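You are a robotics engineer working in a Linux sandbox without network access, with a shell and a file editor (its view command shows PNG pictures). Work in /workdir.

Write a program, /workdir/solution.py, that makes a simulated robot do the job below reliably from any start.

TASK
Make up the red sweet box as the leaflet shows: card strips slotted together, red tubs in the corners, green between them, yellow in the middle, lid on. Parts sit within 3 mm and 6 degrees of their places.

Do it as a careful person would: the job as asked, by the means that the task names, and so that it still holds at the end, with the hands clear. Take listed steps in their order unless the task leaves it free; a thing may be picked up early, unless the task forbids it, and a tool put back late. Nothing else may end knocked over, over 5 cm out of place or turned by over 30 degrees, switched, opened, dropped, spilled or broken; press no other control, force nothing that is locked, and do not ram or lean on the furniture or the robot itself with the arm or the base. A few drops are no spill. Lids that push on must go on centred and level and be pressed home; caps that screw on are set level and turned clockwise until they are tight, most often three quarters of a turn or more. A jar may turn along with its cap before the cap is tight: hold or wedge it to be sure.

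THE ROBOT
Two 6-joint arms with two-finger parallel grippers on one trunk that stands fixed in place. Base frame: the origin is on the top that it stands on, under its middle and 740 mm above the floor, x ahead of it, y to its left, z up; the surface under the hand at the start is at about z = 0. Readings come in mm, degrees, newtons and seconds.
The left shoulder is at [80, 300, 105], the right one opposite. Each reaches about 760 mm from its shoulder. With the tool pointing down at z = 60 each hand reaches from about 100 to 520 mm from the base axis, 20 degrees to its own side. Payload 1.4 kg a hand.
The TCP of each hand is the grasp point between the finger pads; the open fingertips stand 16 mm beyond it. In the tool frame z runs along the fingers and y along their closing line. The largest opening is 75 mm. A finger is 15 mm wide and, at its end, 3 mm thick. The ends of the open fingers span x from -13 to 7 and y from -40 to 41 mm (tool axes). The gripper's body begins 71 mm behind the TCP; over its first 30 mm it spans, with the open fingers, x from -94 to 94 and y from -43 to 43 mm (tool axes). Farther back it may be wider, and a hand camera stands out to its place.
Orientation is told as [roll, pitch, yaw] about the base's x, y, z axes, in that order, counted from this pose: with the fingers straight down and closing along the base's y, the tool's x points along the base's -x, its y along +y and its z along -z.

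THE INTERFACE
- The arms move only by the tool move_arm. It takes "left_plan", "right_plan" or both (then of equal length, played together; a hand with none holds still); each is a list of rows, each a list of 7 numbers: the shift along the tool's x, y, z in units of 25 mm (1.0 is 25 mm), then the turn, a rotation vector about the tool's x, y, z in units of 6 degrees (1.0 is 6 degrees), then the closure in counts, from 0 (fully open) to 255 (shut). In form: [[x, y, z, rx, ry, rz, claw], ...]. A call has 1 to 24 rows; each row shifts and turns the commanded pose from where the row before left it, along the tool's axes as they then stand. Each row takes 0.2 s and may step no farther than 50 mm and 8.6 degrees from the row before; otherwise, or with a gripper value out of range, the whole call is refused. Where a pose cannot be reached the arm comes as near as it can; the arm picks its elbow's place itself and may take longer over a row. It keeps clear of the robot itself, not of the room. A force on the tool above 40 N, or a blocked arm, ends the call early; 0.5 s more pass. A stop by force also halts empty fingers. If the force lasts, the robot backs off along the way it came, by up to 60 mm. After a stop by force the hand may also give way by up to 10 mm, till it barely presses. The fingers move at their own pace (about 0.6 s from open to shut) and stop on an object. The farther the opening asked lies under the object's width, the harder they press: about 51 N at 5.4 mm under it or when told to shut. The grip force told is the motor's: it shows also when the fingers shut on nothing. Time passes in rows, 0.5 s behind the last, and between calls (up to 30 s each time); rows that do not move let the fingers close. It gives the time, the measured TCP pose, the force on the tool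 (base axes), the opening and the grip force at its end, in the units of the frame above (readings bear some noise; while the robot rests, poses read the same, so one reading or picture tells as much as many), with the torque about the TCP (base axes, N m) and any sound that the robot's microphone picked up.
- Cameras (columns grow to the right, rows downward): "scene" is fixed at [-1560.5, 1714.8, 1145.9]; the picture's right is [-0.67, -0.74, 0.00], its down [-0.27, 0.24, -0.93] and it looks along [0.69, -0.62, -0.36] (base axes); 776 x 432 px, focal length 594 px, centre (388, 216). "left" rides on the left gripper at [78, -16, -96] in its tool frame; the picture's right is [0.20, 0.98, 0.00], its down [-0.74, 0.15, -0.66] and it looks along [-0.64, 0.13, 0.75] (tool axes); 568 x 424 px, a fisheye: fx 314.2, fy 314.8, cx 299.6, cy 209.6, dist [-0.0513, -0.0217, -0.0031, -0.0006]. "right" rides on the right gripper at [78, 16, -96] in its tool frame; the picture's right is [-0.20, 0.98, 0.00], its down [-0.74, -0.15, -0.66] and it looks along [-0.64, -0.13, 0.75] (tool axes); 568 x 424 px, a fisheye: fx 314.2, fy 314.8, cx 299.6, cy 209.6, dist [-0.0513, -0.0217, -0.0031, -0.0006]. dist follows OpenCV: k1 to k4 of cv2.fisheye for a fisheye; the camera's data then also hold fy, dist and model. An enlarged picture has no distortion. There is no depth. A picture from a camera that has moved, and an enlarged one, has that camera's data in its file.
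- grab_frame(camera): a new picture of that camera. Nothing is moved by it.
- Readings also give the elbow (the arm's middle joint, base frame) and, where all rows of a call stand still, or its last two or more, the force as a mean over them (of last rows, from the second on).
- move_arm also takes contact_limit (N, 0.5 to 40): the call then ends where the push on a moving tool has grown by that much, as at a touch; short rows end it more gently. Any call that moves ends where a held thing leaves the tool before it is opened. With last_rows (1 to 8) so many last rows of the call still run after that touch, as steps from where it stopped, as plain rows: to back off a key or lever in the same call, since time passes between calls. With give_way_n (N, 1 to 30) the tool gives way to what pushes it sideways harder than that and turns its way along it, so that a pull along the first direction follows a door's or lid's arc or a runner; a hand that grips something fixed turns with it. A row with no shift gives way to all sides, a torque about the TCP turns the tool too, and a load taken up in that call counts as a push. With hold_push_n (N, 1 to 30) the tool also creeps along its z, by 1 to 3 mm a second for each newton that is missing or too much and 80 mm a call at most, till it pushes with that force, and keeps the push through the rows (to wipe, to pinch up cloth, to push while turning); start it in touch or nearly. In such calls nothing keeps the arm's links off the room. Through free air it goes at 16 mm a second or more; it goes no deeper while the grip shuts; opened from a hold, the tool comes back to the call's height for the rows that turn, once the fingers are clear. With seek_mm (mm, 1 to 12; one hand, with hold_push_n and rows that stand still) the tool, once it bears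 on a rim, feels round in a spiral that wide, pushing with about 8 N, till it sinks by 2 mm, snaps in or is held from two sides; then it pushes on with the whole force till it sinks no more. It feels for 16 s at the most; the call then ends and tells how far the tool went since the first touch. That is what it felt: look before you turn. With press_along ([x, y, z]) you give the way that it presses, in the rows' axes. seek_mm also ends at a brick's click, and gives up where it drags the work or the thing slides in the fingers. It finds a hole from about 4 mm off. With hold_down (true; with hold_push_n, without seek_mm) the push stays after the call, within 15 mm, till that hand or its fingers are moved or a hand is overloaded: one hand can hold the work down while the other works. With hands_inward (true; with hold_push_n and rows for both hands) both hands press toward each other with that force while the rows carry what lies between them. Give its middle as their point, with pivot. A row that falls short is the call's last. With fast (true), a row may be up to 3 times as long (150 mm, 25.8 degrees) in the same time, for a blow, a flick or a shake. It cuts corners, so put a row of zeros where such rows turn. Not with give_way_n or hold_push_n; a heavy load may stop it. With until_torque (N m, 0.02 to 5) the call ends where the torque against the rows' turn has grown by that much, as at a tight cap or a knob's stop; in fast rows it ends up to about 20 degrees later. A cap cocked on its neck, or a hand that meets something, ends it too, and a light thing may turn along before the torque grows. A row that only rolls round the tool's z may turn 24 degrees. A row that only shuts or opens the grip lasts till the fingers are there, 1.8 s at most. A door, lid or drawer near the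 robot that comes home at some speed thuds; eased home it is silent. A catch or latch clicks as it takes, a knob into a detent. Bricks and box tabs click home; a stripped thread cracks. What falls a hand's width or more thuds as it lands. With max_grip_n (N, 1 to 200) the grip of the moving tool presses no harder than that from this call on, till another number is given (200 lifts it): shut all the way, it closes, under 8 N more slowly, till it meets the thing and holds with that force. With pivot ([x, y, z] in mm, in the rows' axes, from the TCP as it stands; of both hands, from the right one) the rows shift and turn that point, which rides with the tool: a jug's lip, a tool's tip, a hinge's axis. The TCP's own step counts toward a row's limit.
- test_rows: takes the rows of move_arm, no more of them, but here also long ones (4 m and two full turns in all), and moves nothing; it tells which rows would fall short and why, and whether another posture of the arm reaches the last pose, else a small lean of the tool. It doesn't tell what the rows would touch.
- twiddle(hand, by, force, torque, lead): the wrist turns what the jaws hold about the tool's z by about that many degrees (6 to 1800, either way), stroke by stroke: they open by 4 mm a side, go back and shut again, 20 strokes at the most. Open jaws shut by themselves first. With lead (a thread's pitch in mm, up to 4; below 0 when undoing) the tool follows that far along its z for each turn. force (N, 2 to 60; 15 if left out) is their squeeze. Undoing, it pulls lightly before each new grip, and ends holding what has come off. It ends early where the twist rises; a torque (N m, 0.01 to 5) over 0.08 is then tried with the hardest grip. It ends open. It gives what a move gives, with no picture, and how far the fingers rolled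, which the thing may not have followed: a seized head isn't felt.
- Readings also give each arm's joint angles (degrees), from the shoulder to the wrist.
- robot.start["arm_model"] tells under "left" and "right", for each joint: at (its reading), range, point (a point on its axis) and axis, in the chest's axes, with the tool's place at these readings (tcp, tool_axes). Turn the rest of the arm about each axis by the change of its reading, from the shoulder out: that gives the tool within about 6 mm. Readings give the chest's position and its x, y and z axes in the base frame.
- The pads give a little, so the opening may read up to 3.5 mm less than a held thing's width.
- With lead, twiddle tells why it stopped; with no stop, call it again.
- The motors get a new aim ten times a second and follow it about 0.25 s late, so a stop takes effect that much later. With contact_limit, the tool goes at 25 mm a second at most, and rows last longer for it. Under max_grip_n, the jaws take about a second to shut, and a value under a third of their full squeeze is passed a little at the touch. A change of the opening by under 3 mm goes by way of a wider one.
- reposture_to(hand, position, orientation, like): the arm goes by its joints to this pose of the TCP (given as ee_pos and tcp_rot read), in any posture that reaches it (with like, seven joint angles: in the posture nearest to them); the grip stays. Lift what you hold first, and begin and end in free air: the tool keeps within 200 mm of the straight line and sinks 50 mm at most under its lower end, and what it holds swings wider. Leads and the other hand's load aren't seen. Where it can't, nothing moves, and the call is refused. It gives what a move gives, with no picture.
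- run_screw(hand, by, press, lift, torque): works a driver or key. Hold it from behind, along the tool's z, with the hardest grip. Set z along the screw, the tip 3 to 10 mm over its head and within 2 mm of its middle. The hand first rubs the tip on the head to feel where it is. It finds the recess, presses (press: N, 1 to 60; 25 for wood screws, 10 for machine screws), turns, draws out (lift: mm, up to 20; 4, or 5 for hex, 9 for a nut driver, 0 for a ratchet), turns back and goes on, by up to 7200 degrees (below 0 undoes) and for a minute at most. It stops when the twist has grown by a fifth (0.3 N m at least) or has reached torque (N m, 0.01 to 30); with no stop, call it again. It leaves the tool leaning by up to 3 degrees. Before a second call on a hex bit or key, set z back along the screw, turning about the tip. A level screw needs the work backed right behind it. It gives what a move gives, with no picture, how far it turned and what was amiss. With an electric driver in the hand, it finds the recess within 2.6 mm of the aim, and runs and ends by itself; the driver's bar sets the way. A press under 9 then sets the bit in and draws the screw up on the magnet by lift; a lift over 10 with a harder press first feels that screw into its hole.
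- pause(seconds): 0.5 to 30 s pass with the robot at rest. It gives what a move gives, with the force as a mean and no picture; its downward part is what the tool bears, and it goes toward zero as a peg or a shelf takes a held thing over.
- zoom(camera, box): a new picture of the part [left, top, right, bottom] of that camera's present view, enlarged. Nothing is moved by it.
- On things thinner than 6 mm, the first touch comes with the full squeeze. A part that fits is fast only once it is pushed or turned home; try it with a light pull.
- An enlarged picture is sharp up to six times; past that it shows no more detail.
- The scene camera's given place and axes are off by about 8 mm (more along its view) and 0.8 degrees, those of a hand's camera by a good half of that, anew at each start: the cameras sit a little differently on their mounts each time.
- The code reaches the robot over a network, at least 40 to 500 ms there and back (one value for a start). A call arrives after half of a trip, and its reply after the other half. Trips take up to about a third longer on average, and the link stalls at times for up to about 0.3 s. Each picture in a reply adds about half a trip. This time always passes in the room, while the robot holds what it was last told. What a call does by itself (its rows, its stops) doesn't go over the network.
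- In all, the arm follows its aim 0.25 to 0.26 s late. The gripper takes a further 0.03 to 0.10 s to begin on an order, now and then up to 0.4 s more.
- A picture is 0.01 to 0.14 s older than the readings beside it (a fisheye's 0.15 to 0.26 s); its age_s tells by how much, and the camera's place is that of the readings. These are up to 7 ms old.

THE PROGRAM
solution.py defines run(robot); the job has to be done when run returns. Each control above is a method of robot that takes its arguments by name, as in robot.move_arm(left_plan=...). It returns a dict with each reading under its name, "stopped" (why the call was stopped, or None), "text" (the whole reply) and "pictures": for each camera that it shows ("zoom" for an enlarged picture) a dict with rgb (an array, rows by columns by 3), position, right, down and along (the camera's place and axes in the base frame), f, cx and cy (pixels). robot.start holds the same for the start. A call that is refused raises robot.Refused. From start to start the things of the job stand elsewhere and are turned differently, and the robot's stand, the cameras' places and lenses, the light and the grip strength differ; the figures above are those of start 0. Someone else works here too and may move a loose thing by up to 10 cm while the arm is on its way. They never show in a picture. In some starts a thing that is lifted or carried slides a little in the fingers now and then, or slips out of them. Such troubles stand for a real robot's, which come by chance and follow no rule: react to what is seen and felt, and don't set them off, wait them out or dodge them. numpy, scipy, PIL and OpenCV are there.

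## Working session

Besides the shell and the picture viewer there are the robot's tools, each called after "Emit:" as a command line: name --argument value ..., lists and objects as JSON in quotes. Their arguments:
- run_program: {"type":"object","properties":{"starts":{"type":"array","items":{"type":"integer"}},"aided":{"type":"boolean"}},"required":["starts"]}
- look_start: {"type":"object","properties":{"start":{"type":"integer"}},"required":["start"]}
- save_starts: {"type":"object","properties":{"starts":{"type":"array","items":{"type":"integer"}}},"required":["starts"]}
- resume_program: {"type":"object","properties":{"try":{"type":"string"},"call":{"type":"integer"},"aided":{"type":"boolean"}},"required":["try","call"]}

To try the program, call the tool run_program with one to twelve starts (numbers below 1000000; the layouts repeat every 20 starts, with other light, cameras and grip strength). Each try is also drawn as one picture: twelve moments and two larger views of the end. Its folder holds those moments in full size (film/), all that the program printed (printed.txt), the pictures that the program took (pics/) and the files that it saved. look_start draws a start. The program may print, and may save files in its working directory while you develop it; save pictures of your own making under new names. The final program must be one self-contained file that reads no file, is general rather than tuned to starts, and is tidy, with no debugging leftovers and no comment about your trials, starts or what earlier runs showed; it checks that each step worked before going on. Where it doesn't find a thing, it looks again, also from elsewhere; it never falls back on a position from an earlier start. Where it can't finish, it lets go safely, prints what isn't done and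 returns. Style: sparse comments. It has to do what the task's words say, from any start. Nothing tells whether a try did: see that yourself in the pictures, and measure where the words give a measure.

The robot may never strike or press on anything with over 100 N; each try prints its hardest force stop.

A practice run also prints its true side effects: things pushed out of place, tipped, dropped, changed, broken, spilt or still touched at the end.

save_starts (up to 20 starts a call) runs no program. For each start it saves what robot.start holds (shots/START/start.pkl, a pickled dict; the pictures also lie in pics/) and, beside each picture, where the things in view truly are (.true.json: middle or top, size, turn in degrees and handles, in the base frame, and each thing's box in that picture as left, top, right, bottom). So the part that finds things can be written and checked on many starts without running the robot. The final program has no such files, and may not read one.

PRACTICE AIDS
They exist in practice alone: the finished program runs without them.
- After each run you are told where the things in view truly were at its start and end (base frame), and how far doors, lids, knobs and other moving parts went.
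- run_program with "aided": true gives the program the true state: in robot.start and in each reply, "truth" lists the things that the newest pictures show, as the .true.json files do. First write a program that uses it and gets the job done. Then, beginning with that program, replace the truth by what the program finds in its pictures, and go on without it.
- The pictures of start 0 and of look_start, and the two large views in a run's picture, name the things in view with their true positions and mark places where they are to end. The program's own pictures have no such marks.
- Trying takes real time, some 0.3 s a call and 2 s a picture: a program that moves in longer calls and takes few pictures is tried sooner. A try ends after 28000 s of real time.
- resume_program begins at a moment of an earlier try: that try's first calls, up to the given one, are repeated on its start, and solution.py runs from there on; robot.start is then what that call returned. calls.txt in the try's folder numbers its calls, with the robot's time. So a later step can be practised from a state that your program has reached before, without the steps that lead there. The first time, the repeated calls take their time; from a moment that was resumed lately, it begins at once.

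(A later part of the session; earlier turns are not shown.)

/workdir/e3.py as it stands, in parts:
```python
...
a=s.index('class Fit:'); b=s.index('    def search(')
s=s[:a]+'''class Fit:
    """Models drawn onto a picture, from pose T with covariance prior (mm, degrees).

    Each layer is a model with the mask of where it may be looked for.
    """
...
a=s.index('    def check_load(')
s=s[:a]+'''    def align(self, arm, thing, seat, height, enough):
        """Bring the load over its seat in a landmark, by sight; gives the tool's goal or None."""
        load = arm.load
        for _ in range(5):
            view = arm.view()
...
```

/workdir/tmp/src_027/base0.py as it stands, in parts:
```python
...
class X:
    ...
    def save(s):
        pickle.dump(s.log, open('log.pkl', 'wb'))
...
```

```bash
cd /workdir && cat src/70_job.py
```

```text
# ---------------------------------------------------------------- seeing and handling

# Places to look from, about an arm's base: radius, azimuth and the hand's turn, inward.
LOOKOUTS = ((200, 10, 0), (260, 60, -25), (230, -45, 15), (370, 25, 0), (370, -25, 0),
            (380, 60, 0), (240, -30, 80), (240, 45, -80), (330, -65, 0))
LOOK_HEIGHT = 120.0
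HAND_OUTLINE = np.vstack([block([8], (-40, 40), [16]), block([100], (-35, 35), [-80]),
                          block((20, -94), (-94, 94), [-71])])
WIGGLE = ((0, 0), (3, 0), (-3, 0), (0, 3), (0, -3))
Way = namedtuple("Way", "score arm grasp index")


class Bench:
    """What the robot knows of the table, and the moves that all steps share."""

    def __init__(self, robot):
        self.robot, self.estimate = robot, Filter()
        self.arms = self.left, self.right = [Arm(robot, hand, self.estimate) for hand in ("left", "right")]
        self.box, self.rack = Box(self.estimate), Rack(self.estimate)
        self.tubs, self.lid, self.active = [], flat(*FIRST_LOOK["lid"]), self.left
        self.stands, self.misses, self.hint = [], [], np.array(FIRST_LOOK["tubs"])
        self.looks = {colour: Looks(tub_patches()) for colour in RINGS} | {"strip": Looks(strip_patches())}

    # ---- moving

    def other(self, arm):
        return self.left if arm is self.right else self.right

    def park(self, arm):
        if not (arm.parked or arm.load):
            arm.travel(tool((200, 470 * arm.side, 125), 50 * arm.side), 125, self.overhang)
            arm.parked = True

    def change_to(self, arm):
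        """An arm that has rested first takes its bearings on the box."""
        if arm.parked:
            self.find(arm, self.box)

    def nearest_first(self, spot):
        return sorted(self.arms, key=lambda arm: np.linalg.norm(arm.base[:2] - spot[:2]))

    def overhang(self, arm, T):
        """How far the hand or its load at T reaches behind the box, where the leaflet leans."""
        held = [apply(arm.load.T, hull) for hull in arm.load.hulls] if arm.load else []
        x, y, z = apply(T, np.vstack([HAND_OUTLINE, *held])).T
        box_x, box_y = self.box.spot()
        aside = np.maximum(np.abs(y - box_y + 75) - 305, 0)
        return max(np.max(x - max(box_x + 140, 400) - 0.45 * z - 1.5 * aside), 0)

    def safe_height(self, arm, T):
        if arm.load is None:
            return 105
        return arm.load.clearance + T[2, 3] - apply(T @ arm.load.T, arm.load.points)[:, 2].min()

    def go(self, arm, T):
        """Travel to T above everything on the table, with the other arm out of the way."""
        self.park(self.other(arm))
        self.active = arm
        arm.travel(T, self.safe_height(arm, T), self.overhang)

    def overlook(self, arm, spot, turn=0.0, lean=0.0):
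        """Go where the hand's camera has a good view of a spot on the table."""
        way = np.asarray(spot[:2]) - arm.base[:2]
        yaw = np.arctan2(way[1], way[0]) / DEG + turn
        way = way - 35 * flat(0, 0, yaw)[:2, 0]
        way = unit(way) * np.clip(np.linalg.norm(way), 175, 410)
        if arm.load:
            lean = tool_angles(inv(arm.load.T))[1]
        T = tool((*(arm.base[:2] + way), LOOK_HEIGHT), yaw, lean)
        T[2, 3] = max(self.safe_height(arm, T), LOOK_HEIGHT)
        self.go(arm, shift(x=-self.overhang(arm, T)) @ T)

    def lookouts(self, arm, spot, spot_first=False):
        """Visit the arm's lookouts, the nearest to a spot first."""
        stops = [(arm.base[:2] + (radius + 35) * flat(0, 0, -arm.side * azimuth)[:2, 0], -arm.side * turn)
                 for radius, azimuth, turn in LOOKOUTS]
        stops.sort(key=lambda stop: np.linalg.norm(stop[0] - spot[:2]))
        for place, turn in [(spot, 0)] * spot_first + stops:
            self.overlook(arm, place, turn)
            yield

    # ---- looking

    def sight(self, arm, thing, view=None):
        """Find a landmark in a picture and learn from it; false if it does not show."""
        view = view or arm.view()
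        estimate, world = self.estimate, arm.world()
        held = [apply(arm.mount @ arm.load.T, hull) for hull in arm.load.hulls] if arm.load else []
        clear = view.hand & view.clear_of(held)
        keep = min(arm.fading(arm.q), 0.95)
        estimate.loosen(arm.slack, SLACK * np.sqrt(1 - keep ** 2), keep)
        arm.q_seen = arm.q

        def predict(x):
            return arm.mount @ inv(arm.pose_at(arm.q, x)) @ flat(*x[thing.part])

        def match(T, prior, reach):
            return Fit(view, thing.layers(view, T, clear), T, prior, reach)

        fit = None
        if thing.known:
            T, doubt = estimate.expect(predict)
            reach = np.clip(3 * np.sqrt(np.trace(doubt[:3, :3])), 6, 14)
            fit = match(T, 4 * doubt + spread(3, 3, 1.5, 0.5, 0.5, 1.5), reach)
        if not (fit and (fit.good(0.65, 45) or fit.good(0.5, 100))):
            if thing is not self.box and self.box.known:
                clear = clear & view.clear_of([apply(world @ self.box.place(), self.box.bulk)])
            yaws = estimate.x[thing.part][2] + np.arange(-thing.symmetry / 2, thing.symmetry / 2, 5)
            guesses = [guess for guide in thing.guides for guess in level_guesses(view, clear, world, *guide, yaws)]
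            fits = [match(world @ flat(*guess), spread(12, 12, 15, 3, 3, 5), 14) for guess in guesses]
            fits = [match(fit.T, spread(5, 5, 5, 2, 2, 2), 5) for fit in fits if fit.good(0.5, 30)]
            fit = max(fits, key=Fit.merit, default=None)
            if not (fit and fit.good(0.7, thing.marks)):
                return False
        self.learn(arm, thing, predict, fit)
        return True

    def learn(self, arm, thing, predict, fit):
        """Put a sighting down to the arm's errors if they can explain it, else to a move of the thing."""
        estimate, before = self.estimate, self.box.place()
        for limit in (30, 20) if thing.known else ():
            if estimate.correct(predict, fit, thing.roughness, limit):
                drift = self.box.place() @ inv(before)
                for tub in self.tubs:
                    tub.top = apply(drift, tub.top)
                return
            estimate.loosen(arm.slack, 3 * SLACK)
            thing.disturb(3, 1)
        place = inv(arm.world()) @ fit.T
        estimate.x[thing.part] = *place[:2, 3], heading(place)
        thing.disturb(100, 30)
        thing.known = True
        estimate.correct(predict, fit, thing.roughness)

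    def find(self, arm, thing):
        """Look for a landmark where it was last, then from everywhere else."""
        if not any(self.sight(arm, thing) for _ in self.lookouts(arm, thing.spot(), True)):
            raise Trouble(f"the {thing.name} is not to be seen")

    def notice_lid(self, arm, view):
        """The lid's pose if it is in the picture; it may lie on the table or on the box."""
        world, layers = arm.world(), [(LID, view.hand)]
        fit = Fit(view, layers, world @ self.lid, spread(6, 6, 6, 2, 2, 3), 14)
        if not fit.good(0.75, 60):
            yaws = heading(self.lid) + np.arange(-45, 45, 5)
            fits = [Fit(view, layers, world @ flat(*guess, z), spread(12, 12, 15, 5, 5, 5), 16) for z in (0, 25, 50)
                    for guess in level_guesses(view, view.hand, world, "red", LID_H + z, lid_pattern, yaws)]
            fit = max(fits, key=Fit.merit, default=None)
            if not (fit and fit.good(0.75, 70)):
                return None
        self.lid = inv(world) @ fit.T
        return self.lid

    def notice_tubs(self, arm, view):
        """Bring the list of loose tubs up to date; gives those in the picture."""
        world, placed = arm.world(), self.placed_tubs()
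        found = sorted(find_tubs(view, world), key=lambda find: np.linalg.norm(find[1].T[:3, 3]))
        seen, clear = [], view.hand
        for colour, fit in found:
            tub = Tub(colour, (inv(world) @ fit.T)[:3, 3])
            if all(tub.apart(top) > 45 for top in placed):
                seen.append(tub)
                self.looks[colour].learn(view, fit.T @ shift(z=-TUB_H / 2), clear)
            clear = clear & view.clear_of([tub_hull(fit.T)])
        self.tubs = [old for old in self.tubs if all(old.apart(tub.top) > 45 for tub in seen)] + seen
        return seen

    def forget_tub(self, tub):
        self.tubs = [other for other in self.tubs if other.apart(tub.top) > 25]

    def placed_tubs(self):
        return [apply(self.box.place(), tub.top) for tub in self.box.tubs.values()]

    def tub_tops(self):
        return self.placed_tubs() + [tub.top for tub in self.tubs]

    # ---- planning

    def comfort(self, arm, T, lift):
        lean = abs(tool_angles(T)[1] - 3)
        return self.reach(arm, T, lift) - lean / 25 - max(lean - 18, 0) / 2

    def reach(self, arm, T, lift):
        """How well an arm works from T up to lift above it; minus infinity if not at all."""
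        q = arm.joints(T, 1)
        room = min(arm.chain.room(q), arm.chain.room(arm.joints(shift(z=lift) @ T, 1)))
        body = apply(T, [(85, -16 * arm.side, -90), (-15, 70, -80), (-15, -70, -80), (-90, 0, -80)])
        posts = np.array([self.left.base, self.right.base, (0, 0, 0)])
        space = np.linalg.norm(body[:, None, :2] - posts[:, :2], axis=2).min()
        if room < 1.5 or space < 55 or np.linalg.norm(T[:2, 3] - arm.base[:2]) < 95:
            return -np.inf
        return min(room, 7) + min(space, 100) / 8 - abs(q[5]) / 60

    def crowding(self, T, opening):
        """A penalty for open fingers at T coming near the tubs around them."""
        tops = [top for top in self.tub_tops() if 25 < np.linalg.norm(top[:2] - T[:2, 3]) < 120]
        low, high = np.array(FINGER[:2])
        cuts = [low + s * (high - low) for s in np.linspace(0, 1, 10)]
        corners = apply(T, [(x, side * (opening / 2 + y), z) for z, near, far, inner, outer in cuts
                            for x, y in ((near, outer), (far, inner + 1.5)) for side in (-1, 1)])
        space = min((np.linalg.norm(corner[:2] - top[:2]) - TUB_R for top in tops for corner in corners
                     if corner[2] < top[2] + 2), default=99)
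        return np.inf if space < 0.5 else max(8 - space, 0)

    def options(self, load, places, opening=None):
        """For each arm and grasp, the best of these equal poses of the load, as (score, index)."""
        result = {}
        for k, grasp in enumerate(load.grasps):
            poses = [place @ grasp for place in places]
            penalties = [self.crowding(T, opening) if opening else 0 for T in poses]
            for arm in self.arms:
                result[arm, k] = max((self.comfort(arm, T, min(load.lift, 50)) - penalty, index)
                                     for index, (T, penalty) in enumerate(zip(poses, penalties)))
        return result

    def best_way(self, source, target):
        """The best way to carry between two sets of options."""
        return max((Way(score + target[arm, k][0] - arm.parked, arm, k, index)
                    for (arm, k), (score, index) in source.items()), key=lambda way: way.score)

    # ---- taking and putting

    def take(self, arm, load, grasp, place, locate):
        """Grip the load at place; locate(view) gives its pose afresh, or None."""
        def look():
            now = locate(arm.view())
            if now is None or np.abs(gap(place, now)).max() > 25:
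                raise Trouble(f"the {load.name} is not where it was")
            return now @ grasp

        self.go(arm, backed(place @ grasp, load.depth + 28))
        arm.grip(load.opening)
        goal = look()
        arm.settle(backed(goal, load.depth + 7), within=1.5)
        try:
            arm.line(goal, 5)
            for _ in range(3):
                goal = look()
                if arm.off(goal, FINGERTIPS) < 1.5:
                    break
                if arm.off(goal, FINGERTIPS) > 6:
                    raise Trouble(f"the {load.name} is not between the fingers")
                arm.settle(goal)
            if load.sink:
                arm.line(backed(goal, -load.sink), 3, free=False)
                arm.relax()
            before = arm.where()
            arm.grip(0, load.force)
            if not load.widths[0] <= arm.opening <= load.widths[1]:
                arm.grip(load.opening)
                raise Trouble(f"the fingers missed the {load.name}")
        except Trouble:
            arm.line(backed(arm.where(), load.depth + 28))
            raise
        load.T = inv(before) @ goal @ inv(grasp)
        load.T[1, 3] -= apply(load.T, grasp[:3, 3])[1]
        arm.load, load.origin = load, goal @ inv(grasp)
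        load.gripped(arm)

    def align(self, arm, thing, seat, height, enough):
        """Bring the load over its seat in a landmark, by sight; gives the tool's goal or None."""
        load = arm.load
        for _ in range(5):
            view = arm.view()
            load.refit(arm, view)
            if not self.sight(arm, thing, view):
                return None
            goal, points = thing.place() @ seat @ inv(load.T), apply(load.T, load.points)
            goal[2, 3] += max(load.tips_above + 16 - goal[2, 3], 0)
            off, aside = arm.off(shift(z=height) @ goal, points), (goal - arm.where())[:2, 3]
            if np.linalg.norm(aside) > (25 if height >= 40 else 7):
                return None
            if np.linalg.norm(aside) > 5:
                arm.line(shift(*aside) @ arm.where())
            if arm.settle(shift(z=height) @ goal, points, 0.8) and off < enough:
                return goal
        return None

    def lower(self, arm, goal, stages):
        """Go down by stages, with a wiggle where the load catches; false if it stays caught."""
        for height in stages:
            for x, y in WIGGLE:
                arm.line(shift(z=height) @ goal @ shift(x, y), 3, free=height > 5 and not (x or y))
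                if arm.where()[2, 3] - goal[2, 3] < max(height, 0) + 3.5:
                    break
            else:
                return False
        return True

    def seat(self, arm, thing, seat):
        """From above, bring the load into its seat; false if it does not get there."""
        for height, enough, stages in arm.load.legs:
            goal = self.align(arm, thing, seat, height, enough)
            if goal is None or not self.lower(arm, goal, stages):
                return False
        for depth in arm.load.presses:
            arm.line(shift(z=-depth) @ goal, 3, free=False)
        if arm.load.presses:
            arm.relax()
        return True

    def put(self, arm, thing, seats):
        """Set the load into one of these equal seats of a landmark and let go; gives that seat."""
        load, tried = arm.load, np.zeros(len(seats))
        for _ in range(5):
            poses = [thing.place() @ seat @ inv(load.T) for seat in seats]
            scores = np.array([self.comfort(arm, T, min(load.lift - 8, 44)) for T in poses])
            if isinstance(load, TubLoad):
                scores -= [min(self.crowding(T, 62), 20) for T in poses]
            best = np.argmax(scores - 3 * tried)
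            if scores[best] == -np.inf:
                break
            tried[best] += 1
            self.go(arm, shift(z=load.lift) @ poses[best])
            if self.seat(arm, thing, seats[best]):
                self.release(arm)
                thing.disturb(1, 0.5)
                return seats[best]
            arm.rise(max(poses[best][2, 3] + load.lift - arm.where()[2, 3], 1), 5)
            thing.disturb(3, 1)
            self.find(arm, thing)
        raise Trouble(f"the {load.name} does not go into its place")

    def release(self, arm):
        load, arm.load = arm.load, None
        arm.grip(load.release)
        arm.line(backed(arm.where(), load.depth + 16), 6)

    def set_down(self, arm, goal):
        load = arm.load
        self.go(arm, shift(z=load.lift) @ goal)
        arm.settle(shift(z=16) @ goal, apply(load.T, load.points), 0.6)
        self.lower(arm, goal, range(12, -5, -4))
        arm.relax()
        self.release(arm)

    def free_hands(self):
        """Put loads back where they were taken, or else on whatever lies below."""
        for arm in self.arms:
            with suppress(Trouble):
                if arm.load and arm.load.origin is not None:
                    self.set_down(arm, arm.load.origin @ inv(arm.load.T))
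            with suppress(Trouble):
                while arm.load:
                    height = arm.where()[2, 3]
                    arm.rise(-8, 3)
                    if arm.where()[2, 3] > height - 3:
                        self.release(arm)
            if arm.opening < 15 and not arm.load:
                arm.grip(75)
```

```bash
cd /workdir && cat src/75_rescue.py src/80_steps.py
```

```text
# ---------------------------------------------------------------- picking up what has fallen

class Rescue(Bench):
    def obstacles(self):
        """What stands on the table, as upright prisms: place, half sizes, rounding and height."""
        box, rack = self.box.place(), self.rack.place()
        return ([(box, (104, 104), 0, FLOOR), (rack, (100, 62), 0, 8),
                 (self.lid, (104, 104), 0, LID_H), (self.lid, (0, 0), 18, KNOB_TOP)]
                + [(box @ flat(0, 0, 90 * side) @ shift(98.5), (5.5, 104), 0, RIM) for side in range(4)]
                + [(box @ seat, (92, 1.5), 0, RIM) for _, seat in self.box.strips]
                + [(rack @ shift(x), (8, 59), 0, 20) for x in (-66, 66)]
                + [(rack @ shift(y=seat), (92, 1.5), 0, RACK_TOP) for seat in self.rack.strips]
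                + [(shift(*top), (0, 0), TUB_R, top[2]) for top in self.tub_tops()]
                + [(shift(*top), (0, 0), 62, TRAY_H) for top in self.stands])

    def space(self, points):
        """How far each set of points keeps from the table and what is on it."""
        least = points[..., 2]
        for place, half, rounding, top in self.obstacles():
            out = np.abs((points - place[:3, 3]) @ place[:3, :2]) - half
            aside = np.linalg.norm(np.maximum(out, 0), axis=-1) + np.minimum(out.max(-1), 0) - rounding
            above = points[..., 2] - top
            corner = np.minimum(aside, above) > 0
            least = np.minimum(least, np.where(corner, np.hypot(aside, above), np.maximum(aside, above)))
        return least.min(-1)

    def glance(self, arm, kind, view=None):
        """A sight for Looks, without the known things that a fallen part could be taken for."""
        view, world = view or arm.view(), arm.world()
        box, rack = world @ self.box.place(), world @ self.rack.place()
        known, regions = slabs(world @ self.lid, 104, 104, (0, LID_H)), []
        known += [tub_hull(world @ shift(*top)) for top in self.tub_tops()]
        if kind == "strip":
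            for _, seat in self.box.strips:
                known += slabs(box @ seat, 92, 2, (0, -STRIP_H))
            for seat in self.rack.strips:
                known += slabs(rack @ shift(y=seat, z=RACK_TOP), 92, 2, (0, -STRIP_H))
            for side in range(4):
                known += slabs(box @ flat(0, 0, 90 * side) @ shift(94), 6, 100, (SHOULDER, RIM))
        else:
            bulks = slabs(box, 106, 106, (0, SHOULDER)), slabs(box, 94, 94, (24, RIM)), slabs(rack, 100, 62, (0, 20))
            regions = [1 - view.clear_of(bulk) for bulk in bulks]
        return view, world, self.looks[kind].evidence(view, view.hand & view.clear_of(known), regions)

    def seek(self, kind):
        """A fallen part's middle, and the pictures from three sides that confirm it."""
        def locate(sights, spot, radius):
            return self.looks[kind].locate(sights, np.r_[spot[:2] - radius, lowest], np.r_[spot[:2] + radius, 80])

        lowest = 0 if kind == "strip" else 24
        for arm in self.nearest_first(self.hint):
            self.change_to(arm)
            for _ in self.lookouts(arm, self.hint, True):
                middle, score = locate([self.glance(arm, kind)], arm.where()[:3, 3], 130)
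                if score > 0.7:
                    sights = []
                    for turn in (0, 60, -60):
                        self.overlook(arm, middle[:3, 3], turn)
                        sights.append(self.glance(arm, kind))
                    middle, score = locate(sights, middle[:3, 3], 60)
                    if score > 0.7:
                        self.hint = middle[:3, 3]
                        return middle, sights
        raise Trouble(f"the missing {kind if kind == 'strip' else kind + ' tub'} is not to be seen")

    def free_grasps(self, load, place, most_roll):
        """The ways to grip a load among the other things, as (score, arm, grasp)."""
        poses = place @ np.array(load.grasps)
        usable = np.flatnonzero((poses[:, 2, 2] < -0.6) & (np.abs(poses[:, 2, 1]) < np.sin(most_roll * DEG)))
        points = hand_points(load.opening)
        spaces = self.space(points @ poses[usable, :3, :3].transpose(0, 2, 1) + poses[usable, None, :3, 3])
        ways = [(min(2 * space, space + 3, 9) + min(self.reach(arm, poses[k], 45), 15) / 2
                 - self.overhang(arm, poses[k]) / 6 - 5 * abs(poses[k, 2, 1]), arm, load.grasps[k])
                for k, space in zip(usable, spaces) if space > -1 for arm in self.arms]
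        return sorted((way for way in ways if way[0] > -np.inf), key=lambda way: -way[0])

    # ---- tubs

    def right_tub(self, colour):
        """Find a tub that has fallen over and stand it up; false if others are in the way."""
        def worth(way):
            score, _, grasp = way
            lean = np.arctan2(-grasp[2, 0], -grasp[2, 2]) / DEG if abs(grasp[2, 1]) < 0.5 else 90
            beyond = max(lean - 35, -20 - lean, 0)
            return score - min(beyond / 6, 9) - max(beyond - 85, 0) / 5

        def locate(view):
            _, score = self.looks[colour].locate([self.glance(arm, colour, view)], spot - 12, spot + 12)
            return place if score > 0.4 else None

        self.tubs = [tub for tub in self.tubs if tub.colour]
        middle, _ = self.seek(colour)
        load, place, spot = FallenTub(colour), middle @ shift(z=TUB_H / 2), middle[:3, 3]
        grasps = {}
        for _, arm, grasp in sorted(self.free_grasps(load, place, 28), key=worth, reverse=True):
            grasps.setdefault(arm, grasp)
        for arm, grasp in grasps.items():
            goal = self.stand(arm, grasp)
            if goal is not None:
                self.change_to(arm)
                self.take(arm, load, grasp, place, locate)
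                arm.rise(load.lift, 5)
                self.set_down(arm, goal @ inv(load.T @ grasp))
                self.hint = arm.where()[:3, 3]
                return True
        self.tubs.append(Tub(None, spot + (0, 0, TUB_R + 5)))
        return False

    def clearings(self, arm):
        """Free spots for a tub on the table, the rack and the tray, the handiest first."""
        tray = np.mean(self.stands, axis=0)
        groups = ((block(range(130, 420, 20), np.arange(-440, tray[1] + 100, 20), [0]), 3),
                  (apply(self.rack.place(), block((-10, 0, 10), (-25, 0, 25), [8])), 3),
                  (np.array([(*(tray + s * (top - tray))[:2], 8) for top in self.stands for s in (0.4, 0.8)]), 9))
        spots = np.vstack([group[self.space(group[:, None] + np.vstack([circle(38, 16, z), circle(20, 4, z)])) > 2]
                           for group, z in groups])
        radii = np.linalg.norm(spots[:, :2] - arm.base[:2], axis=1)
        room = np.minimum(self.space(spots[:, None] + (0, 0, 50)), 45)
        awkward = np.abs(radii - 290) / 4 + np.maximum(spots[:, 0] - 350, 0) - room
        return [spots[k] for k in np.argsort(awkward) if radii[k] > 165][:40]

    def stand(self, arm, grasp):
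        """Where to let go of a tub so that it stands, or else lies with its cap toward the arm."""
        hand, spots, goals = hand_points(FallenTub.release), self.clearings(arm), []
        for T in (tool((0, 0, 0), yaw, lean) for yaw in range(0, 360, 30) for lean in range(-35, 50, 5)):
            tub = T @ inv(grasp)
            foot = np.r_[apply(tub, (0, 0, -TUB_H / 2))[:2], apply(tub, FallenTub.points)[:, 2].min() - 2]
            for rank, spot in enumerate(spots):
                lying = 10 + abs(tilt(tub) - 90) / 10 + max(tilt(tub) - 110, 0) / 3
                lying += 3 * tub[:2, 2] @ unit(spot[:2] - arm.base[:2])
                cost = tilt(tub) / 5 if tilt(tub) < 30 else lying
                goals.append((cost + 3 * T[2, 2] + rank / 30, shift(*spot - foot) @ T))
        for _, goal in sorted(goals, key=lambda goal: goal[0]):
            if self.reach(arm, goal, 45) > 14 and self.space(apply(goal, hand)) > 5 and not self.overhang(arm, goal):
                return goal
        return None

    # ---- strips

    def find_strip(self, model):
        """The stray strip's pose; it has more likely kept its top edge up."""
        middle, sights = self.seek("strip")
        guesses = [middle @ nudge([x, 0, 0, flip, 0, 0]) @ shift(z=STRIP_H / 2)
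                   for x in (-18, -6, 6, 18) for flip in (0, 180)]
        traces = [trace_strip(model, sights, guess, spread(5, 3, 3, 5, 1.5, 1.5)) for guess in guesses]
        merit, place = max(traces, key=lambda trace: trace[0] and trace[0] * (4 + trace[1][2, 2]))
        if not merit:
            raise Trouble("the missing strip is not to be seen")
        if tilt(place) < 10:
            place = place @ nudge([0, 0, 0, -np.arcsin(place[2, 1]) / DEG, 0, 0])
        return place

    def retake_strip(self, slots_up, seats):
        """Get the stray strip between the fingers, by the middle of its top edge; gives the arm."""
        def take(arm, load, grasp, place):
            def locate(view):
                if load is lying:
                    return trace_strip(model, [(view, arm.world())], place, spread(3, 1, 3, 2, 1.5, 1))[1]
                # A hand that pinches it sees it edge-on, which tells its sideways place at most.
                merit, now = trace_strip(model, [(view, arm.world())], place, spread(0.2, 4, 0.2, 0.3, 0.2, 2))
                return now if merit else place

            self.take(arm, load, grasp, place, locate)

        def seatable(arm, grasp):
            poses = [self.box.place() @ seat @ inv(squared(inv(grasp))) for seat in seats]
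            return abs(grasp[0, 3]) < 1 and max(self.comfort(arm, T, 40) for T in poses) > 6

        load, lying, model = StrayStrip(slots_up), FlatStrip(), Solid(strip_pieces(slots_up), spacing=2.0)
        place = self.find_strip(model)
        pinches = self.free_grasps(load, place, 45) if tilt(place) < 70 else []
        pinches.sort(key=lambda way: way[0] + 5 * seatable(*way[1:]) - 8 * abs(way[2][2, 1]) - 3 * abs(way[2][2, 0]))
        if pinches:
            _, arm, grasp = pinches[-1]
            self.change_to(arm)
            take(arm, load, grasp, place)
            arm.rise(load.lift, 5)
            if seatable(arm, grasp):
                return arm
            empty = max(set(RACK_SEATS) - set(self.rack.strips), key=abs)
            goals = [self.rack.place() @ shift(y=empty, z=RACK_TOP) @ turn @ inv(load.T) for turn in END_FOR_END]
            self.set_down(arm, max(goals, key=lambda goal: self.comfort(arm, goal, 40)))
            raise Trouble("the strip needs a better grip")
        # It lies flat: one hand lifts it by its edges and passes it to the other.
        for _, giver, hold in self.free_grasps(lying, place, 45):
            taker = self.other(giver)
            grasps = [grasp for grasp in load.grasps if abs(grasp[2, 1]) < 0.1 and seatable(taker, grasp)]
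            meeting, grasp = self.meeting(giver, hold, taker, grasps)
            if meeting is not None:
                self.change_to(giver)
                take(giver, lying, hold, place)
                giver.rise(lying.lift, 5)
                self.go(giver, meeting @ inv(lying.T))
                meeting = giver.where() @ lying.T
                self.go(taker, backed(meeting @ grasp, 90))
                take(taker, load, grasp, meeting)
                load.origin = None
                self.release(giver)
                giver.line(shift(y=80 * giver.side) @ giver.where())
                return taker
        raise Trouble("the fallen strip cannot be gripped")

    def meeting(self, giver, hold, taker, grasps):
        """Where one hand best holds out a strip for the other, and the other's grasp."""
        held, best = apply(hold, hand_points(FlatStrip.release)), (-np.inf, (None, None))
        for grasp in grasps:
            apart = distance.cdist(held, apply(grasp, hand_points(StrayStrip.opening))).min()
            for x in (220, 300) if apart > 15 else ():
                for yaw in range(0, 360, 30):
                    for roll in (-55, -45, -35, 35, 45, 55):
                        place = flat(x, 0, yaw, 135) @ nudge([0, 0, 0, roll, 0, 0])
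                        if (place @ hold)[1, 2] * giver.side < -0.35:
                            score = min(self.reach(giver, place @ hold, 20), self.reach(taker, place @ grasp, 40))
                            best = max(best, (score + min(apart, 40) / 10 - abs(abs(roll) - 45) / 20, (place, grasp)),
                                       key=lambda option: option[0])
        return best[1]
# ---------------------------------------------------------------- the steps

CELLS = {(i, j): ("yellow", "green", "red")[abs(i) + abs(j)] for i in (-1, 0, 1) for j in (-1, 0, 1)}
STRIPS = [(slots_up, offset) for slots_up in (True, False) for offset in (PITCH / 2, -PITCH / 2)]
TUB_YAWS = [flat(0, 0, 45 * k + turn) for k in (1, 3, 5, 7) for turn in (0, -12, 12, 45)]


class Job(Rescue):
    closed = False

    def find_fingers(self, arm):
        arm.grip(75)
        for _ in chain([None], self.lookouts(arm, arm.where()[:3, 3])):
            fit = fit_fingers(arm.view(), arm.opening, arm.mount)
            if fit.good(0.75, 100):
                arm.mount = fit.T
                return
        raise Trouble(f"the {arm.hand} camera does not show the fingers")

    def calibrate(self, arm):
        """Views of the box from several sides tell the filter how the arm is bent."""
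        self.find(arm, self.box)
        for turn, lean in ((-55, 10), (55, -5), (0, 20)):
            self.overlook(arm, self.box.spot(), turn, lean)
            self.sight(arm, self.box)

    # ---- strips

    def read_rack(self):
        """Which strips stand slots up: their top edge is broken at the slots."""
        arm, rack = self.right, self.rack
        self.find(arm, rack)
        for turn in (50, -50, 0, 80):
            self.overlook(arm, rack.spot(), turn)
            view = arm.view()
            rack.known = False
            if self.sight(arm, rack, view):
                dips = {seat: slot_dip(view, arm.world() @ rack.place() @ shift(y=seat, z=RACK_TOP))
                        for seat in RACK_SEATS}
                least, second, third, _ = sorted(dips.values())
                if least >= 0 and second < 0.2 and third > 0.33:
                    rack.strips = {seat: dip > 0.3 for seat, dip in dips.items()}
                    rack.rebuild()
                    for seat in RACK_SEATS:
                        middle = arm.world() @ rack.place() @ shift(y=seat, z=RACK_TOP - STRIP_H / 2)
                        self.looks["strip"].learn(view, middle, view.hand & (view.channel("yellow") > 0.3))
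                    return
        raise Trouble("the strips in the rack cannot be told apart")

    def take_strip(self, slots_up, seats):
        rack, box, load = self.rack, self.box, StripLoad(slots_up)
        seat = max((seat for seat, kind in rack.strips.items() if kind == slots_up), key=abs)
        sources = [shift(y=seat, z=RACK_TOP) @ turn for turn in END_FOR_END]
        way = self.best_way(self.options(load, [rack.place() @ T for T in sources]),
                            self.options(load, [box.place() @ T for T in seats]))
        if way.score == -np.inf:
            raise Trouble("no arm reaches both rack and box")
        arm, source = way.arm, sources[way.index]
        self.take(arm, load, load.grasps[way.grasp], rack.place() @ source,
                  lambda view: rack.place() @ source if self.sight(arm, rack, view) else None)
        del rack.strips[seat]
        rack.rebuild()
        rack.disturb(1, 0.5)
        arm.rise(load.lift, 5)
        return arm

    def insert_strip(self, slots_up, offset):
        box = self.box
        seats = [flat(0, 0, 0 if slots_up else 90) @ shift(y=offset, z=RIM) @ turn for turn in END_FOR_END]
        stray = len(box.strips) + len(self.rack.strips) < len(STRIPS)
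        arm = self.retake_strip(slots_up, seats) if stray else self.take_strip(slots_up, seats)
        seat = self.put(arm, box, seats)
        box.strips.append((slots_up, seat))
        box.rebuild()
        miss = self.strip_miss(arm, slots_up, seat)
        if miss is None or abs(miss[2]) + 92 * DEG * abs(miss[4]) > 2.5:
            box.strips.pop()
            box.rebuild()
            raise Trouble("a strip is not home")

    def strip_miss(self, arm, slots_up, seat):
        """How far a strip's top edge is from home, seen from the side; None if it does not show."""
        model = Solid(strip_pieces(slots_up), spacing=2.0)
        top = model.points[:, 2] > -1
        model.points, model.tangents = model.points[top], model.tangents[top]
        way = self.box.spot() - arm.base[:2]
        across = wrap(heading(self.box.place() @ seat) + 90 - np.arctan2(way[1], way[0]) / DEG, 180)
        for view in self.views_of_box(arm, np.clip([across, across - 30, across + 30], -75, 75)):
            T = arm.world() @ self.box.place() @ seat
            fit = Fit(view, [(model, view.hand)], T, spread(0.5, 0.1, 5, 0.1, 3, 0.05), 8)
            if fit.good(0.4, 40):
                return gap(T, fit.T)
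        return None

    # ---- tubs

    def empty_cells(self):
        return [cell for cell in CELLS if cell not in self.box.tubs]

    def gather(self, cells):
        """Look around for a loose tub for each of these cells; gives the colours that are lacking."""
        def lacking():
            return list(Counter(CELLS[cell] for cell in cells) - Counter(tub.colour for tub in self.tubs))

        for arm in self.nearest_first(self.hint):
            if lacking():
                self.change_to(arm)
                for _ in self.lookouts(arm, self.hint, True):
                    self.notice_tubs(arm, arm.view())
                    if not lacking():
                        break
        return lacking()

    def choose_tub(self, cells):
        """The next move as (tub, cell, way); the cell that the fewest tubs can reach comes first."""
        tops = {cell: self.box.place() @ cell_top(cell) for cell in self.empty_cells()}
        sources = {tub: self.options(TubLoad, [shift(*tub.top) @ turn for turn in TUB_YAWS], TubLoad.opening)
                   for tub in self.tubs if tub.colour in {CELLS[cell] for cell in cells}}
        targets = {cell: self.options(TubLoad, [T @ turn for turn in TUB_YAWS], 62) for cell, T in tops.items()}

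        def free(cell, tub):
            return all(other is tub or other.apart(tops[cell][:3, 3]) > 52 for other in self.tubs)

        def moves(cell, via):
            """Ways to bring a tub of the cell's colour to via, best first."""
            found = [(tub, via, self.best_way(source, targets[via])) for tub, source in sources.items()
                     if tub.colour == CELLS[cell] and free(via, tub if via == cell else None)]
            return sorted((move for move in found if move[2].score > -np.inf), key=lambda move: -move[2].score)

        direct = {cell: moves(cell, cell) for cell in cells}
        for cell in sorted(cells, key=lambda cell: [len(direct[cell])] + [move[2].score for move in direct[cell]]):
            if direct[cell]:
                return direct[cell][0]
            # No arm reaches both: pass the tub on through another cell.
            onward = {via: self.best_way(targets[via], targets[cell]).score for via in tops if via != cell}
            relays = [move for via in onward if onward[via] > -np.inf for move in moves(cell, via)]
            if relays and free(cell, None):
                return max(relays, key=lambda move: move[2].score + onward[move[1]])
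        return None

    def move_tub(self, cells):
        lacking = self.gather(cells)
        if lacking and self.right_tub(lacking[0]):
            return
        move = self.choose_tub(cells)
        if not move:
            # The list of tubs may be out of date, or others must go first.
            self.tubs = [tub for tub in self.tubs if not tub.colour]
            self.gather(self.empty_cells())
            move = self.choose_tub(cells) or self.choose_tub(self.empty_cells())
        if not move:
            raise Trouble("no arm can bring a tub to an empty cell")
        tub = move[0]
        if sum(tub.apart(top) < 20 for top in self.misses) < 2:
            self.insert_tub(*move)
        else:
            self.forget_tub(tub)
            self.hint, self.misses = tub.top, []
            self.right_tub(tub.colour)

    def insert_tub(self, tub, cell, way):
        arm, box, load, turn = way.arm, self.box, TubLoad(tub.colour), TUB_YAWS[way.index]
        grasp = load.grasps[way.grasp]
        self.change_to(arm)

        def locate(view):
            self.forget_tub(tub)
            near = [now for now in self.notice_tubs(arm, view) if now.apart(tub.top) < 25]
            if near:
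                if near[0].colour != tub.colour:
                    return None
                tub.top = near[0].top
            else:
                # Glare can hide the colour, but hardly the ring; the tub may also lean a little.
                fits = (ring_fit(view, tub.colour, arm.world() @ shift(*tub.top), spread(5, 5, 3, lean, lean, 0.1), 10)
                        for lean in (1, 6))
                fit = next((fit for fit in fits if fit and fit.good(0.6, 32)), None)
                if not fit or tilt(inv(arm.world()) @ fit.T) > 12:
                    return None
                tub.top = (inv(arm.world()) @ fit.T)[:3, 3]
            place = shift(*tub.top) @ turn
            return place if self.crowding(place @ grasp, load.opening) < np.inf else None

        self.misses.append(tub.top)
        self.take(arm, load, grasp, shift(*tub.top) @ turn, locate)
        self.misses = []
        self.forget_tub(tub)
        arm.rise(load.lift, 5)
        self.put(arm, box, [cell_top(cell) @ turn for turn in TUB_YAWS])
        box.tubs[cell] = Tub(tub.colour, cell_top(cell)[:3, 3])
        box.rebuild()
        self.check_tubs(arm, [cell], (None, 0, 60, -60), 1.6)

    def views_of_box(self, arm, turns):
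        """Pictures that show the box; a turn of None is the present place."""
        for turn in turns:
            if turn is not None:
                self.overlook(arm, self.box.spot(), turn)
            view = arm.view()
            if self.sight(arm, self.box, view):
                yield view
            elif turn is not None:
                self.find(arm, self.box)

    def check_tubs(self, arm, cells, turns, within):
        """Measure the tubs in these cells; one that sits wrong counts as loose again."""
        box, unseen = self.box, set(cells)
        for view in self.views_of_box(arm, turns):
            for cell in list(unseen):
                tub, T = box.tubs[cell], arm.world() @ box.place() @ cell_top(cell)
                fit = ring_fit(view, tub.colour, T, spread(4, 4, 2, 2, 2, 0.1), 10)
                if fit and fit.count > 36:
                    unseen.remove(cell)
                    miss = gap(T, fit.T)
                    tub.top, tub.measured = cell_top(cell)[:3, 3] + miss[:3], True
                    if tub.colour != CELLS[cell] or np.hypot(*miss[:2]) > within or abs(miss[2]) > 3:
                        del box.tubs[cell]
                        self.tubs.append(Tub(tub.colour, apply(box.place(), tub.top)))
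            if not unseen:
                break
        for cell in unseen:
            del box.tubs[cell]
        box.rebuild()

    def fill(self, colours):
        for _ in range(20):
            cells = [cell for cell in self.empty_cells() if CELLS[cell] in colours]
            if not cells:
                return
            self.persist(self.move_tub, cells)
        raise Trouble("the tubs do not stay in their cells")

    # ---- lid

    def find_lid(self):
        spot = self.lid[:2, 3]
        for arm in (self.right, self.left):
            self.change_to(arm)
            for _ in self.lookouts(arm, spot, spot_first=arm is self.right):
                if self.notice_lid(arm, arm.view()) is not None:
                    return
        raise Trouble("the lid is not to be seen")

    def close_box(self):
        box, load = self.box, LidLoad()
        self.find_lid()
        turns = [flat(0, 0, 90 * k) for k in range(4)]
        seats = [shift(z=SHOULDER) @ turn for turn in turns]
        way = self.best_way(self.options(load, [self.lid @ T for T in turns]),
                            self.options(load, [box.place() @ T for T in seats]))
        if way.score == -np.inf:
            raise Trouble("no arm reaches both lid and box")
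        arm, turn = way.arm, turns[way.index]
        self.take(arm, load, load.grasps[way.grasp], self.lid @ turn,
                  lambda view: None if self.notice_lid(arm, view) is None else self.lid @ turn)
        box.cover, self.lid = None, box.place() @ seats[0]
        arm.rise(load.lift, 5)
        self.put(arm, box, seats)
        box.cover = seats[0]
        for view in self.views_of_box(arm, (None, 0, 60, -60)):
            if self.notice_lid(arm, view) is not None:
                miss = gap(box.place() @ seats[0], self.lid)
                if np.linalg.norm(miss[:3]) < 2.5 and np.linalg.norm(miss[3:]) < 1.5:
                    return
        raise Trouble("the lid is not home")

    # ---- the whole

    def persist(self, step, *arguments):
        """Try a step several times; a part that is lost is sought where the hand was."""
        for attempts_left in range(7, -1, -1):
            try:
                return step(*arguments)
            except Trouble:
                if not attempts_left:
                    raise
                self.free_hands()
                self.hint = self.active.where()[:3, 3]

    def prepare(self):
        for arm in self.arms:
            self.persist(self.find_fingers, arm)
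        self.persist(self.calibrate, self.left)
        self.persist(self.gather, CELLS)
        self.stands = [tub.top for tub in self.tubs]
        self.persist(self.calibrate, self.right)
        self.persist(self.read_rack)
        self.persist(self.find_lid)

    def review_tubs(self):
        self.right.grip(75)
        self.check_tubs(self.right, self.box.tubs, (0, 70, -70, 35, -35), 2.1)

    def work(self):
        self.prepare()
        for slots_up, offset in STRIPS:
            self.persist(self.insert_strip, slots_up, offset)
        for _ in range(4):
            self.fill(("green", "yellow"))
            self.fill(("green", "yellow", "red"))
            self.persist(self.review_tubs)
            if not self.empty_cells():
                break
        else:
            raise Trouble("the tubs do not stay in their cells")
        self.persist(self.close_box)
        self.closed = True

    def leave(self):
        with suppress(Trouble):
            self.free_hands()
        for arm in (self.active, self.other(self.active)):
            self.persist(self.park, arm)

    def undone(self):
        counts = {"strips": len(STRIPS) - len(self.box.strips), "tubs": len(self.empty_cells()), "lid": 1 - self.closed}
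        return ", ".join(f"{count} {name}" for name, count in counts.items() if count)


def run(robot):
    job = Job(robot)
    try:
        job.work()
        print("The box is made up.")
    except Trouble as trouble:
        print(f"Not done: {job.undone()} not in place, because {trouble}.")
    finally:
        with suppress(Trouble):
            job.leave()
```

```bash
cd /workdir; cat start0/pics/000_scene.json | head -50
```

```text
{"position": [-1560.5, 1714.8, 1145.9], "right": [-0.6686, -0.7436, 0.0], "down": [-0.2707, 0.2434, -0.9314], "along": [0.6926, -0.6228, -0.364], "f": 593.5, "cx": 388.0, "cy": 216.0, "age_s": 0.137}
```

View /workdir/start0/pics/000_scene.png

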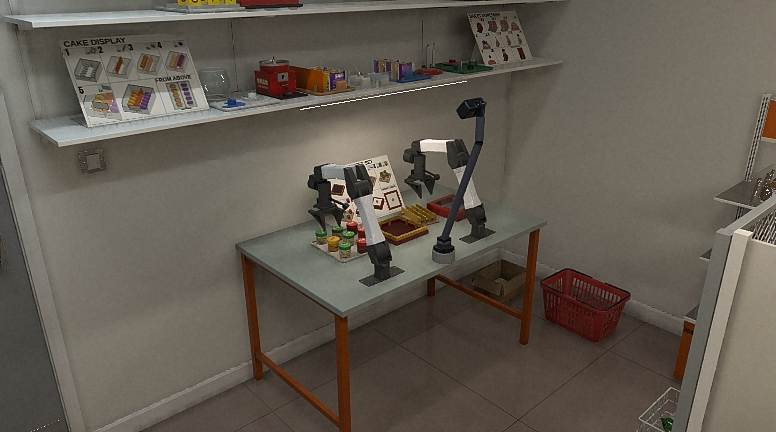

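```bash
cd /workdir && ls tmp | head -80; ls runs | head -30; ls runs/001*/ runs/001*/pics | head -40
```

```text
a.jpg
a.png
armdata.pkl
b.png
boxfit.pkl
cal.pkl
collect_old.py
e.py
exp1.py
exp2.py
l.png
o1
o2
obs.pkl
r.png
scenes.png
src_016
src_020
src_027
t47.pkl
t54.pkl
001_start0
003_start6
004_start6
005_start19
005_start4
006_start4
006_start6
007_start4
008_start4
009_start6
010_start6
011_start6
012_start0
012_start1
012_start2
014_start19
014_start3
015_start7
016_start10
016_start7
016_start8
016_start9
018_start11
018_start12
018_start13
018_start14
018_start8
018_start9
019_start15
019_start16
runs/001_start0/:
pics

runs/001_start0/pics:
000_left.json
000_left.png
000_right.json
000_right.png
000_scene.json
000_scene.png
```

```bash
cd /workdir && ls -la runs/003_start6 runs/003_start6/pics runs/004_start6 runs/004_start6/pics | head -70; python3 -c "
from PIL import Image
for n in ['tmp/a.png','tmp/b.png','tmp/l.png','tmp/r.png']:
    print(n, Image.open(n).size)"
```

```text
runs/003_start6:
total 1020
drwxr-xr-x  4 agent agent    4096 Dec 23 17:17 .
drwxr-xr-x 61 agent agent    4096 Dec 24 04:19 ..
-rw-r--r--  1 agent agent     183 Jan  1  1970 calls.txt
drwxr-xr-x  2 agent agent    4096 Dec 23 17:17 film
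-rw-r--r--  1 agent agent 1005753 Jan  1  1970 film.png
drwxr-xr-x  2 agent agent    4096 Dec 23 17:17 pics
-rw-r--r--  1 agent agent   10512 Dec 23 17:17 printed.txt
-rw-r--r--  1 agent agent    1099 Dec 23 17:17 solution.py

runs/003_start6/pics:
total 3816
drwxr-xr-x 2 agent agent   4096 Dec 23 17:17 .
drwxr-xr-x 4 agent agent   4096 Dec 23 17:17 ..
-rw-r--r-- 1 agent agent    274 Jan  1  1970 000_left.json
-rw-r--r-- 1 agent agent 318570 Jan  1  1970 000_left.png
-rw-r--r-- 1 agent agent    275 Jan  1  1970 000_right.json
-rw-r--r-- 1 agent agent 290416 Jan  1  1970 000_right.png
-rw-r--r-- 1 agent agent    198 Jan  1  1970 000_scene.json
-rw-r--r-- 1 agent agent 518183 Jan  1  1970 000_scene.png
-rw-r--r-- 1 agent agent    199 Jan  1  1970 001_zoom.json
-rw-r--r-- 1 agent agent 555645 Jan  1  1970 001_zoom.png
-rw-r--r-- 1 agent agent    199 Jan  1  1970 002_zoom.json
-rw-r--r-- 1 agent agent 558150 Jan  1  1970 002_zoom.png
-rw-r--r-- 1 agent agent    196 Jan  1  1970 003_zoom.json
-rw-r--r-- 1 agent agent 468692 Jan  1  1970 003_zoom.png
-rw-r--r-- 1 agent agent    196 Jan  1  1970 004_zoom.json
-rw-r--r-- 1 agent agent 380166 Jan  1  1970 004_zoom.png
-rw-r--r-- 1 agent agent    195 Jan  1  1970 010_zoom.json
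-rw-r--r-- 1 agent agent 378074 Jan  1  1970 010_zoom.png
-rw-r--r-- 1 agent agent    195 Jan  1  1970 011_zoom.json
-rw-r--r-- 1 agent agent 380732 Jan  1  1970 011_zoom.png

runs/004_start6:
total 23844
drwxr-xr-x  4 agent agent     4096 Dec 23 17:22 .
drwxr-xr-x 61 agent agent     4096 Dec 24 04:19 ..
-rw-r--r--  1 agent agent     1271 Jan  1  1970 calls.txt
drwxr-xr-x  2 agent agent     4096 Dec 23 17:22 film
-rw-r--r--  1 agent agent  1093067 Jan  1  1970 film.png
-rw-r--r--  1 agent agent 23287118 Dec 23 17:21 log.pkl
drwxr-xr-x  2 agent agent     4096 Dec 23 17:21 pics
-rw-r--r--  1 agent agent     5709 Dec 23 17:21 printed.txt
-rw-r--r--  1 agent agent     3904 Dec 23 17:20 solution.py

runs/004_start6/pics:
total 9692
drwxr-xr-x 2 agent agent   4096 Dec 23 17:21 .
drwxr-xr-x 4 agent agent   4096 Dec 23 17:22 ..
-rw-r--r-- 1 agent agent    274 Jan  1  1970 000_left.json
-rw-r--r-- 1 agent agent 318570 Jan  1  1970 000_left.png
-rw-r--r-- 1 agent agent    275 Jan  1  1970 000_right.json
-rw-r--r-- 1 agent agent 290416 Jan  1  1970 000_right.png
-rw-r--r-- 1 agent agent    198 Jan  1  1970 000_scene.json
-rw-r--r-- 1 agent agent 518183 Jan  1  1970 000_scene.png
-rw-r--r-- 1 agent agent    275 Jan  1  1970 002_right.json
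-rw-r--r-- 1 agent agent 299796 Jan  1  1970 002_right.png
-rw-r--r-- 1 agent agent    197 Jan  1  1970 003_zoom.json
-rw-r--r-- 1 agent agent 387201 Jan  1  1970 003_zoom.png
-rw-r--r-- 1 agent agent    199 Jan  1  1970 004_zoom.json
-rw-r--r-- 1 agent agent 323586 Jan  1  1970 004_zoom.png
-rw-r--r-- 1 agent agent    199 Jan  1  1970 005_zoom.json
-rw-r--r-- 1 agent agent 356140 Jan  1  1970 005_zoom.png
-rw-r--r-- 1 agent agent    275 Jan  1  1970 008_right.json
-rw-r--r-- 1 agent agent 304703 Jan  1  1970 008_right.png
-rw-r--r-- 1 agent agent    197 Jan  1  1970 009_zoom.json
-rw-r--r-- 1 agent agent 311548 Jan  1  1970 009_zoom.png
-rw-r--r-- 1 agent agent    197 Jan  1  1970 010_zoom.json
-rw-r--r-- 1 agent agent 316846 Jan  1  1970 010_zoom.png
tmp/a.png (1362, 678)
tmp/b.png (1816, 1816)
tmp/l.png (1845, 1100)
tmp/r.png (1845, 1100)
```

```bash
cd /workdir && python3 -c "
from PIL import Image
import glob
fs=sorted(glob.glob('runs/004_start6/pics/*zoom.png'))+sorted(glob.glob('runs/003_start6/pics/*zoom.png'))
W=Image.new('RGB',(6*200,200*((len(fs)+5)//6)))
for i,f in enumerate(fs):
    W.paste(Image.open(f).convert('RGB').resize((200,200)),(200*(i%6),200*(i//6)))
    print(i,f)
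W.save('tmp/a.jpg')"
```

```text
0 runs/004_start6/pics/003_zoom.png
1 runs/004_start6/pics/004_zoom.png
2 runs/004_start6/pics/005_zoom.png
3 runs/004_start6/pics/009_zoom.png
4 runs/004_start6/pics/010_zoom.png
5 runs/004_start6/pics/013_zoom.png
6 runs/004_start6/pics/014_zoom.png
7 runs/004_start6/pics/018_zoom.png
8 runs/004_start6/pics/019_zoom.png
9 runs/004_start6/pics/022_zoom.png
10 runs/004_start6/pics/023_zoom.png
11 runs/004_start6/pics/024_zoom.png
12 runs/004_start6/pics/028_zoom.png
13 runs/004_start6/pics/029_zoom.png
14 runs/004_start6/pics/033_zoom.png
15 runs/004_start6/pics/034_zoom.png
16 runs/004_start6/pics/082_zoom.png
17 runs/004_start6/pics/083_zoom.png
18 runs/003_start6/pics/001_zoom.png
19 runs/003_start6/pics/002_zoom.png
20 runs/003_start6/pics/003_zoom.png
21 runs/003_start6/pics/004_zoom.png
22 runs/003_start6/pics/010_zoom.png
23 runs/003_start6/pics/011_zoom.png
```

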